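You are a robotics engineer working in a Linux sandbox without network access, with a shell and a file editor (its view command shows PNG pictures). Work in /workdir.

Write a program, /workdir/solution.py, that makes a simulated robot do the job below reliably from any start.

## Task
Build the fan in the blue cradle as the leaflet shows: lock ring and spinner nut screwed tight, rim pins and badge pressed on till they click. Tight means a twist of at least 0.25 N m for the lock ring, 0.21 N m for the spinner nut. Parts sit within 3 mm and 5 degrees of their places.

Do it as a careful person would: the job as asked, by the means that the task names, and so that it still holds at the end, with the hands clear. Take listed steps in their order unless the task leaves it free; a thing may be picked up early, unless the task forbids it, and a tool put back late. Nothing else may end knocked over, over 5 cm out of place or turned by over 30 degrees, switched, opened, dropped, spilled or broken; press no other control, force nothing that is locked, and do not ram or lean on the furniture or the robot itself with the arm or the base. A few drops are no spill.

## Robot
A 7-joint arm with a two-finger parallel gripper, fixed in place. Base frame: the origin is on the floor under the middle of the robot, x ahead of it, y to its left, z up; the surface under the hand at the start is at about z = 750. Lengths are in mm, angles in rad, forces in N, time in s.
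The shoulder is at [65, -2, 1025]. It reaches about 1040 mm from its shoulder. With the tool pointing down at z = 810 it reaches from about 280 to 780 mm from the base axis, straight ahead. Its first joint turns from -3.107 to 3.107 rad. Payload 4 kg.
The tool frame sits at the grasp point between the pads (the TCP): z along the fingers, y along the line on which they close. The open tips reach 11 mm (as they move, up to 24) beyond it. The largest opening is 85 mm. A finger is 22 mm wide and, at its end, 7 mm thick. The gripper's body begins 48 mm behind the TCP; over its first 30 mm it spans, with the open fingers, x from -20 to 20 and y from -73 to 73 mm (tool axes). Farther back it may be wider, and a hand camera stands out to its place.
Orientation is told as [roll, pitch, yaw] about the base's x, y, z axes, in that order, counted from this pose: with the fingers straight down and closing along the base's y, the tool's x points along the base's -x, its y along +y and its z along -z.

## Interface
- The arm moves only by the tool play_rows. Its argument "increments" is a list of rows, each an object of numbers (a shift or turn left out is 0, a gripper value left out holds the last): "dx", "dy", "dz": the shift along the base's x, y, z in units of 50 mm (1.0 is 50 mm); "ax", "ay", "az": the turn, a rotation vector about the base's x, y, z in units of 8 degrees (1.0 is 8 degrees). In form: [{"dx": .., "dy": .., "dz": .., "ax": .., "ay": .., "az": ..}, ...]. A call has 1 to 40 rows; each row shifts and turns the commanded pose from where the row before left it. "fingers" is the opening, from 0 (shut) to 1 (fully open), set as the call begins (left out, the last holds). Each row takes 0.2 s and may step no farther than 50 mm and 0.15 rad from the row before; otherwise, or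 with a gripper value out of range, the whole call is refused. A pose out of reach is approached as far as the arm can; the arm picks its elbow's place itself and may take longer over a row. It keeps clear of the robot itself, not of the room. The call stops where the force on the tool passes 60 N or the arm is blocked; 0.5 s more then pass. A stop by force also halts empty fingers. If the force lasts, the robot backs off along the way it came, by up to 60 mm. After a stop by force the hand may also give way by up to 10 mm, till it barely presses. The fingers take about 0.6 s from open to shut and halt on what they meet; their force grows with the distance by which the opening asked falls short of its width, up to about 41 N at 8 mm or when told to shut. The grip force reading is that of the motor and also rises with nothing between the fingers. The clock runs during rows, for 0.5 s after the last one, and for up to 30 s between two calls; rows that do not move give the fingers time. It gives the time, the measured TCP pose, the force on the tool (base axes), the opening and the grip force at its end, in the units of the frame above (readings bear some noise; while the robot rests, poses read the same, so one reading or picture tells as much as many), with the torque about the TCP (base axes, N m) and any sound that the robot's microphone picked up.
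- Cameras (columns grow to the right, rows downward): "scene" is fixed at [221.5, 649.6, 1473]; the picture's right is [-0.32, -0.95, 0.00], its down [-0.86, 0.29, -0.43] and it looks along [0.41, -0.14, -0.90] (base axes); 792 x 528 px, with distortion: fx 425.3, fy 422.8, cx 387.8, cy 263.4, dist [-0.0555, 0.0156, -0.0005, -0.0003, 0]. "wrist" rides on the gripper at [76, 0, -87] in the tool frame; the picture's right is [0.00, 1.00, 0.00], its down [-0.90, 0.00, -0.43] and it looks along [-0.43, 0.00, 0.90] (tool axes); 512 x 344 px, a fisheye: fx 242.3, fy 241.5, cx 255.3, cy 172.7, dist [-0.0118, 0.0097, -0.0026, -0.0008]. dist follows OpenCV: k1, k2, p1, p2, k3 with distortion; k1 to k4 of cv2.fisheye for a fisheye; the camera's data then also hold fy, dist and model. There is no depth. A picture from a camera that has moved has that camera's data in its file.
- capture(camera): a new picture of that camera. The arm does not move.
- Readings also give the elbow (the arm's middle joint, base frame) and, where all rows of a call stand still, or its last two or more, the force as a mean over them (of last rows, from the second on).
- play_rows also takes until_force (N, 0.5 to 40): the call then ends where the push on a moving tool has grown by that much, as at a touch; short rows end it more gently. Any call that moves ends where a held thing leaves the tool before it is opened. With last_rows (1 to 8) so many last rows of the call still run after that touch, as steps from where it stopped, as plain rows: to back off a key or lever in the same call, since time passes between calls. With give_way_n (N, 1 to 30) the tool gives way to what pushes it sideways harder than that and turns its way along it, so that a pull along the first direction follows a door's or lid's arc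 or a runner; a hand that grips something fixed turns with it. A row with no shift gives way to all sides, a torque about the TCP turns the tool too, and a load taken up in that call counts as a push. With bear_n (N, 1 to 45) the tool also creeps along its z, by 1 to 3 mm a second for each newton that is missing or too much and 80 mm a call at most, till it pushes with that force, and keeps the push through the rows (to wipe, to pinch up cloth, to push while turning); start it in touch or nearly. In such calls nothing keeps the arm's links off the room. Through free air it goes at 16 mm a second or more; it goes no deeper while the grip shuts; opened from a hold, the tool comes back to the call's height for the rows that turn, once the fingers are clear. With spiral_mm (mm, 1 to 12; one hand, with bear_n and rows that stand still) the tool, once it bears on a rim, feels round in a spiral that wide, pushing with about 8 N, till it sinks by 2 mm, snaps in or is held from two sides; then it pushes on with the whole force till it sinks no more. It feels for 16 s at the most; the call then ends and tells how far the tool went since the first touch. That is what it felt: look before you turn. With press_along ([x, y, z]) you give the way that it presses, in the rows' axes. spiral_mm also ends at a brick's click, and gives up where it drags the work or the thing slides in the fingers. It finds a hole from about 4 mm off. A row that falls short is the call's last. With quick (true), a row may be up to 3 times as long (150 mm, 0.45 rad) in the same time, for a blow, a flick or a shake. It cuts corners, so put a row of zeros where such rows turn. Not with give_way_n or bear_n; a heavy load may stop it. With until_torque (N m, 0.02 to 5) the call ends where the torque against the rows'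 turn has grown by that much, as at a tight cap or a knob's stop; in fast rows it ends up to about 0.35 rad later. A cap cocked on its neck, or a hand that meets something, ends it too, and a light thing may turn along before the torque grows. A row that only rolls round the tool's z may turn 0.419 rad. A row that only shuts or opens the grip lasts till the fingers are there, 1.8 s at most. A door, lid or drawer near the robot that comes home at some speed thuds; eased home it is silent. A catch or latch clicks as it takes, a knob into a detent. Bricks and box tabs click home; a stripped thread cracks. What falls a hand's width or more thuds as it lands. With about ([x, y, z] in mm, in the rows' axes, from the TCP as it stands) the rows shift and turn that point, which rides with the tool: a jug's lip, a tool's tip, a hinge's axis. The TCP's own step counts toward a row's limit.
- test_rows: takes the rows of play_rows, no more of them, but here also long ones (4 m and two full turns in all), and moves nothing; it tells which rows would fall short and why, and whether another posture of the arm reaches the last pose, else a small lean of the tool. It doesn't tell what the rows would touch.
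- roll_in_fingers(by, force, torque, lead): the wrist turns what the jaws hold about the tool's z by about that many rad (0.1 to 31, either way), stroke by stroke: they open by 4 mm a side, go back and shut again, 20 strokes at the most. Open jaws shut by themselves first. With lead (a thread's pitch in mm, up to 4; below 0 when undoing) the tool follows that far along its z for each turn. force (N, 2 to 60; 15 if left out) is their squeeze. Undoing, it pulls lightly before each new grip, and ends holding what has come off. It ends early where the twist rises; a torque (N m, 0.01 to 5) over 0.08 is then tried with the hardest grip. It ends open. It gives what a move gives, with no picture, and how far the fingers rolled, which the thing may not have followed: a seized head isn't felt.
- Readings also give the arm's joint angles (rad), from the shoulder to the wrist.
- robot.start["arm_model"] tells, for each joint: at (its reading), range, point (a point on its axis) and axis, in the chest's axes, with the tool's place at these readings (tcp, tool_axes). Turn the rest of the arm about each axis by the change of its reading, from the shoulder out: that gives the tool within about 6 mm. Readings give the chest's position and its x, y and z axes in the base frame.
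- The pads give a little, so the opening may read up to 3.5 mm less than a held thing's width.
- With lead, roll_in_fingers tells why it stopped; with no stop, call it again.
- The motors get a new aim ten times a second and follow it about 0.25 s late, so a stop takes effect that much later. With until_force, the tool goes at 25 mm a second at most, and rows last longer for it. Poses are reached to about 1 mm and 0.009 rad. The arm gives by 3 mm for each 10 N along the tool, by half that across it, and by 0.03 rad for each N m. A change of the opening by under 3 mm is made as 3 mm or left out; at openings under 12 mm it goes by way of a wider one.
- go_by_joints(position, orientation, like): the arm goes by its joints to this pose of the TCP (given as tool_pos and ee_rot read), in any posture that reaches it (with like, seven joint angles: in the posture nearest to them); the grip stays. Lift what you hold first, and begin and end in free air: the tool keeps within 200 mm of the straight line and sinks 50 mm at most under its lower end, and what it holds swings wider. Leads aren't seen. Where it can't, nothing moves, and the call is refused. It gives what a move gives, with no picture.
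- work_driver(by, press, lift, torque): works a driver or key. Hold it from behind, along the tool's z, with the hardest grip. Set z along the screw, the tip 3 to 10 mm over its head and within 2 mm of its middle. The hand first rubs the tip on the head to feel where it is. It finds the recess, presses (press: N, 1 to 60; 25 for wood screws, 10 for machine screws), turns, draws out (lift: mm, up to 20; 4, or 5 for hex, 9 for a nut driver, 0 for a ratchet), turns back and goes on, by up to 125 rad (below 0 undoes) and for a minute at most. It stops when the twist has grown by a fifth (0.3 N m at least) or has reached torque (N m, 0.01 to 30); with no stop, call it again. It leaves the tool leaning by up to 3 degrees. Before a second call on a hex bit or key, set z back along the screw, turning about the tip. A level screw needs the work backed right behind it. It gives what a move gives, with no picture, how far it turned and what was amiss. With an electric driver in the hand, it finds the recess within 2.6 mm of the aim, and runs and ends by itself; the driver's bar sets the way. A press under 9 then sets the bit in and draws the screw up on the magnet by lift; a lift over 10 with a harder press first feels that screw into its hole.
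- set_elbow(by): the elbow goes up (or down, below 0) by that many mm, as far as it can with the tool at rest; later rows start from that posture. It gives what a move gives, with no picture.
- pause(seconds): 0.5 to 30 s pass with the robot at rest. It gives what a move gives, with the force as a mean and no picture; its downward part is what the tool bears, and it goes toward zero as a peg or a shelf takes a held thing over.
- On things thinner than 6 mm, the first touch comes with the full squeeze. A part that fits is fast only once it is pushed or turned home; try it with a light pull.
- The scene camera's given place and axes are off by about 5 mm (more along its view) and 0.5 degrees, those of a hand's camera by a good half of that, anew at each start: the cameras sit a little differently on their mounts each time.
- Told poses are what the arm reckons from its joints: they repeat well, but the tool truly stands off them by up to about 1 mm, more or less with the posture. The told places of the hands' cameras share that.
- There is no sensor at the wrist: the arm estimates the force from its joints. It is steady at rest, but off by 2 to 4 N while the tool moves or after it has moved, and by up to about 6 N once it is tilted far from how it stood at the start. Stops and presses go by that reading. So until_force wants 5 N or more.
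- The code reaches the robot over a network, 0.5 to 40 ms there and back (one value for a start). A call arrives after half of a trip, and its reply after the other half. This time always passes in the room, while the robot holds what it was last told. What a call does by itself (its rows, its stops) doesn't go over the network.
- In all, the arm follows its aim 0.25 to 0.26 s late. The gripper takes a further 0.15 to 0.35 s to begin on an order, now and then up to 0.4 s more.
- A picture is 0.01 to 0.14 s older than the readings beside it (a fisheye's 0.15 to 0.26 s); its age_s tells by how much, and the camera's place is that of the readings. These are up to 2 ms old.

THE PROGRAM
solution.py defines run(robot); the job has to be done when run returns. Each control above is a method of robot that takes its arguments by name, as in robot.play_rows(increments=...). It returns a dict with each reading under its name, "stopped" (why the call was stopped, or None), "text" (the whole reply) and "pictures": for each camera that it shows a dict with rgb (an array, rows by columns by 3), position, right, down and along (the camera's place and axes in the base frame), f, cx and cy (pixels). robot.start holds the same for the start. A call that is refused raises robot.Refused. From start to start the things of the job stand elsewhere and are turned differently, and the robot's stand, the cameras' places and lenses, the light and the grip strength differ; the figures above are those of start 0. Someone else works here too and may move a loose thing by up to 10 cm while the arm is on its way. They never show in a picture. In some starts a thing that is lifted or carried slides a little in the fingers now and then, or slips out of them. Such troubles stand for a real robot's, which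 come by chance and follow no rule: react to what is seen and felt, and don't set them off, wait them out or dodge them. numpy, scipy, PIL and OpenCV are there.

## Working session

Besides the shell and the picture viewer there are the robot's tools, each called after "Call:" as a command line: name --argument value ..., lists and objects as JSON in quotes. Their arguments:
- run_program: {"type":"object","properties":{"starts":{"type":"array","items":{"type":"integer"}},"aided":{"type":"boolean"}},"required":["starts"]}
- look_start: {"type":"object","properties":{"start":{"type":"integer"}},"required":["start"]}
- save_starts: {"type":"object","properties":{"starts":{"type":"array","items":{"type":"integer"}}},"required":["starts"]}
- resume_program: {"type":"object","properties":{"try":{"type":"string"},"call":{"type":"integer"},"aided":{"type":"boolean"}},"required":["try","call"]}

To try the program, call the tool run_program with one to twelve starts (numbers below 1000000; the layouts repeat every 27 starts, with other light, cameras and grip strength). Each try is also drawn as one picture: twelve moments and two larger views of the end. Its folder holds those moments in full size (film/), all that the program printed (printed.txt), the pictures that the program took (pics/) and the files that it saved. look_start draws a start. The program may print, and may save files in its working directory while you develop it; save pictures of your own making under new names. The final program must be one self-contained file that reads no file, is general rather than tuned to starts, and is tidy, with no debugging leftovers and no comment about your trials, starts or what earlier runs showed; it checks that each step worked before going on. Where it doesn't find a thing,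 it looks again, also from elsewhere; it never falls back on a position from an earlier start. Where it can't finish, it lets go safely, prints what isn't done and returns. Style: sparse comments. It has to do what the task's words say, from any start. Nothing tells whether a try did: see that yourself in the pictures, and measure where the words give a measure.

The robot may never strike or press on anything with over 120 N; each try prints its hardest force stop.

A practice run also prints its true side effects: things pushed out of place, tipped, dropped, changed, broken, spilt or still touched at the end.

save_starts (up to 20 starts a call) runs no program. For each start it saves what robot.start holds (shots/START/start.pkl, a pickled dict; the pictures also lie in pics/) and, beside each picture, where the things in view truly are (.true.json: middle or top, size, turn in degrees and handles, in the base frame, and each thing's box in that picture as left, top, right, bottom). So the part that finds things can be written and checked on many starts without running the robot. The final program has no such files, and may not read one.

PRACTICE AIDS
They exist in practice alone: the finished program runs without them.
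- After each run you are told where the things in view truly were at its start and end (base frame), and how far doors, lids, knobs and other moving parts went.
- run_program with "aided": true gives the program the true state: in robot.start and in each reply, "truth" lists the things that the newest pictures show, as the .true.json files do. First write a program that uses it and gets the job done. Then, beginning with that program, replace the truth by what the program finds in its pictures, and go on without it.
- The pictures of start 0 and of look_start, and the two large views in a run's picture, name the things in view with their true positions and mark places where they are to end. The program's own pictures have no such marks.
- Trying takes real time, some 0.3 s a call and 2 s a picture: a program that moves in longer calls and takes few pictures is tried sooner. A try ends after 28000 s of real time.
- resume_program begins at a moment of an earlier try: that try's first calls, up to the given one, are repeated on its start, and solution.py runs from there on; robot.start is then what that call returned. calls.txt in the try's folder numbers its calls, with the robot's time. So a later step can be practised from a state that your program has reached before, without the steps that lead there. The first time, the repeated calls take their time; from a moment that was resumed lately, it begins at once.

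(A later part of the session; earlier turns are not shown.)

View /workdir/view/a.png

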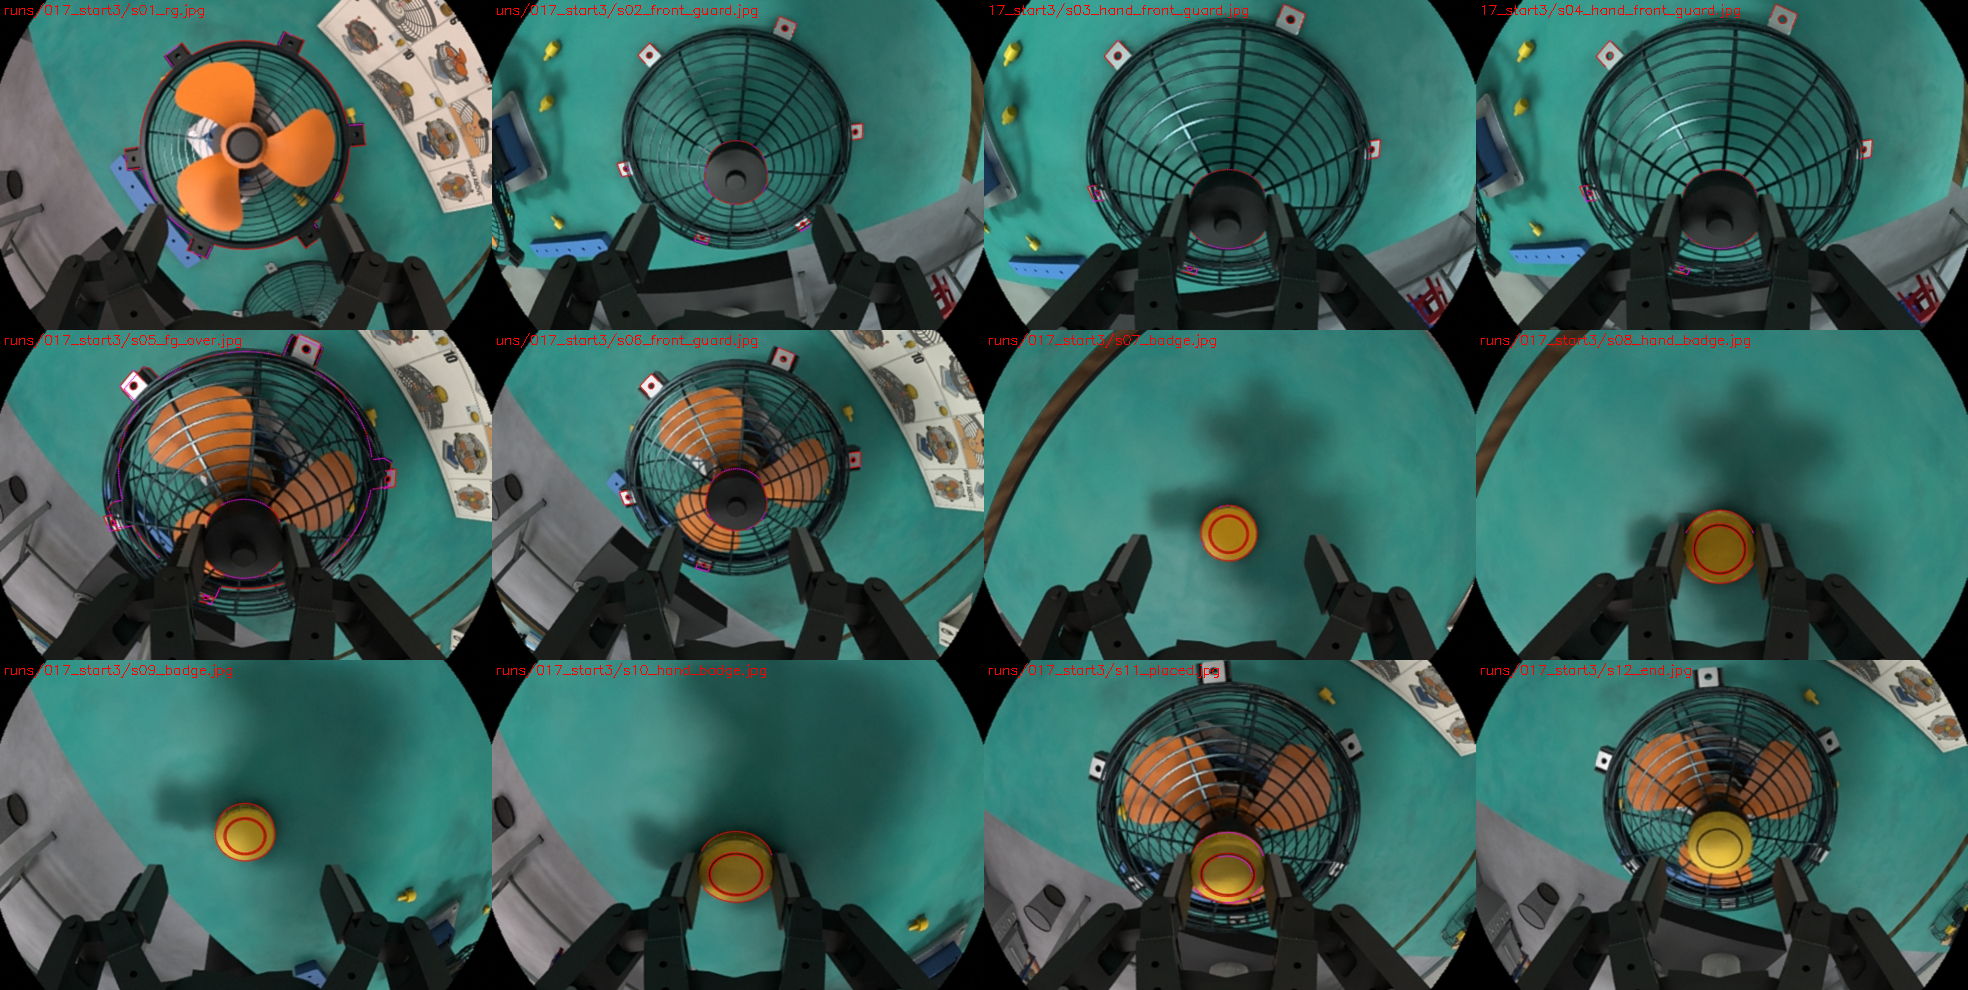

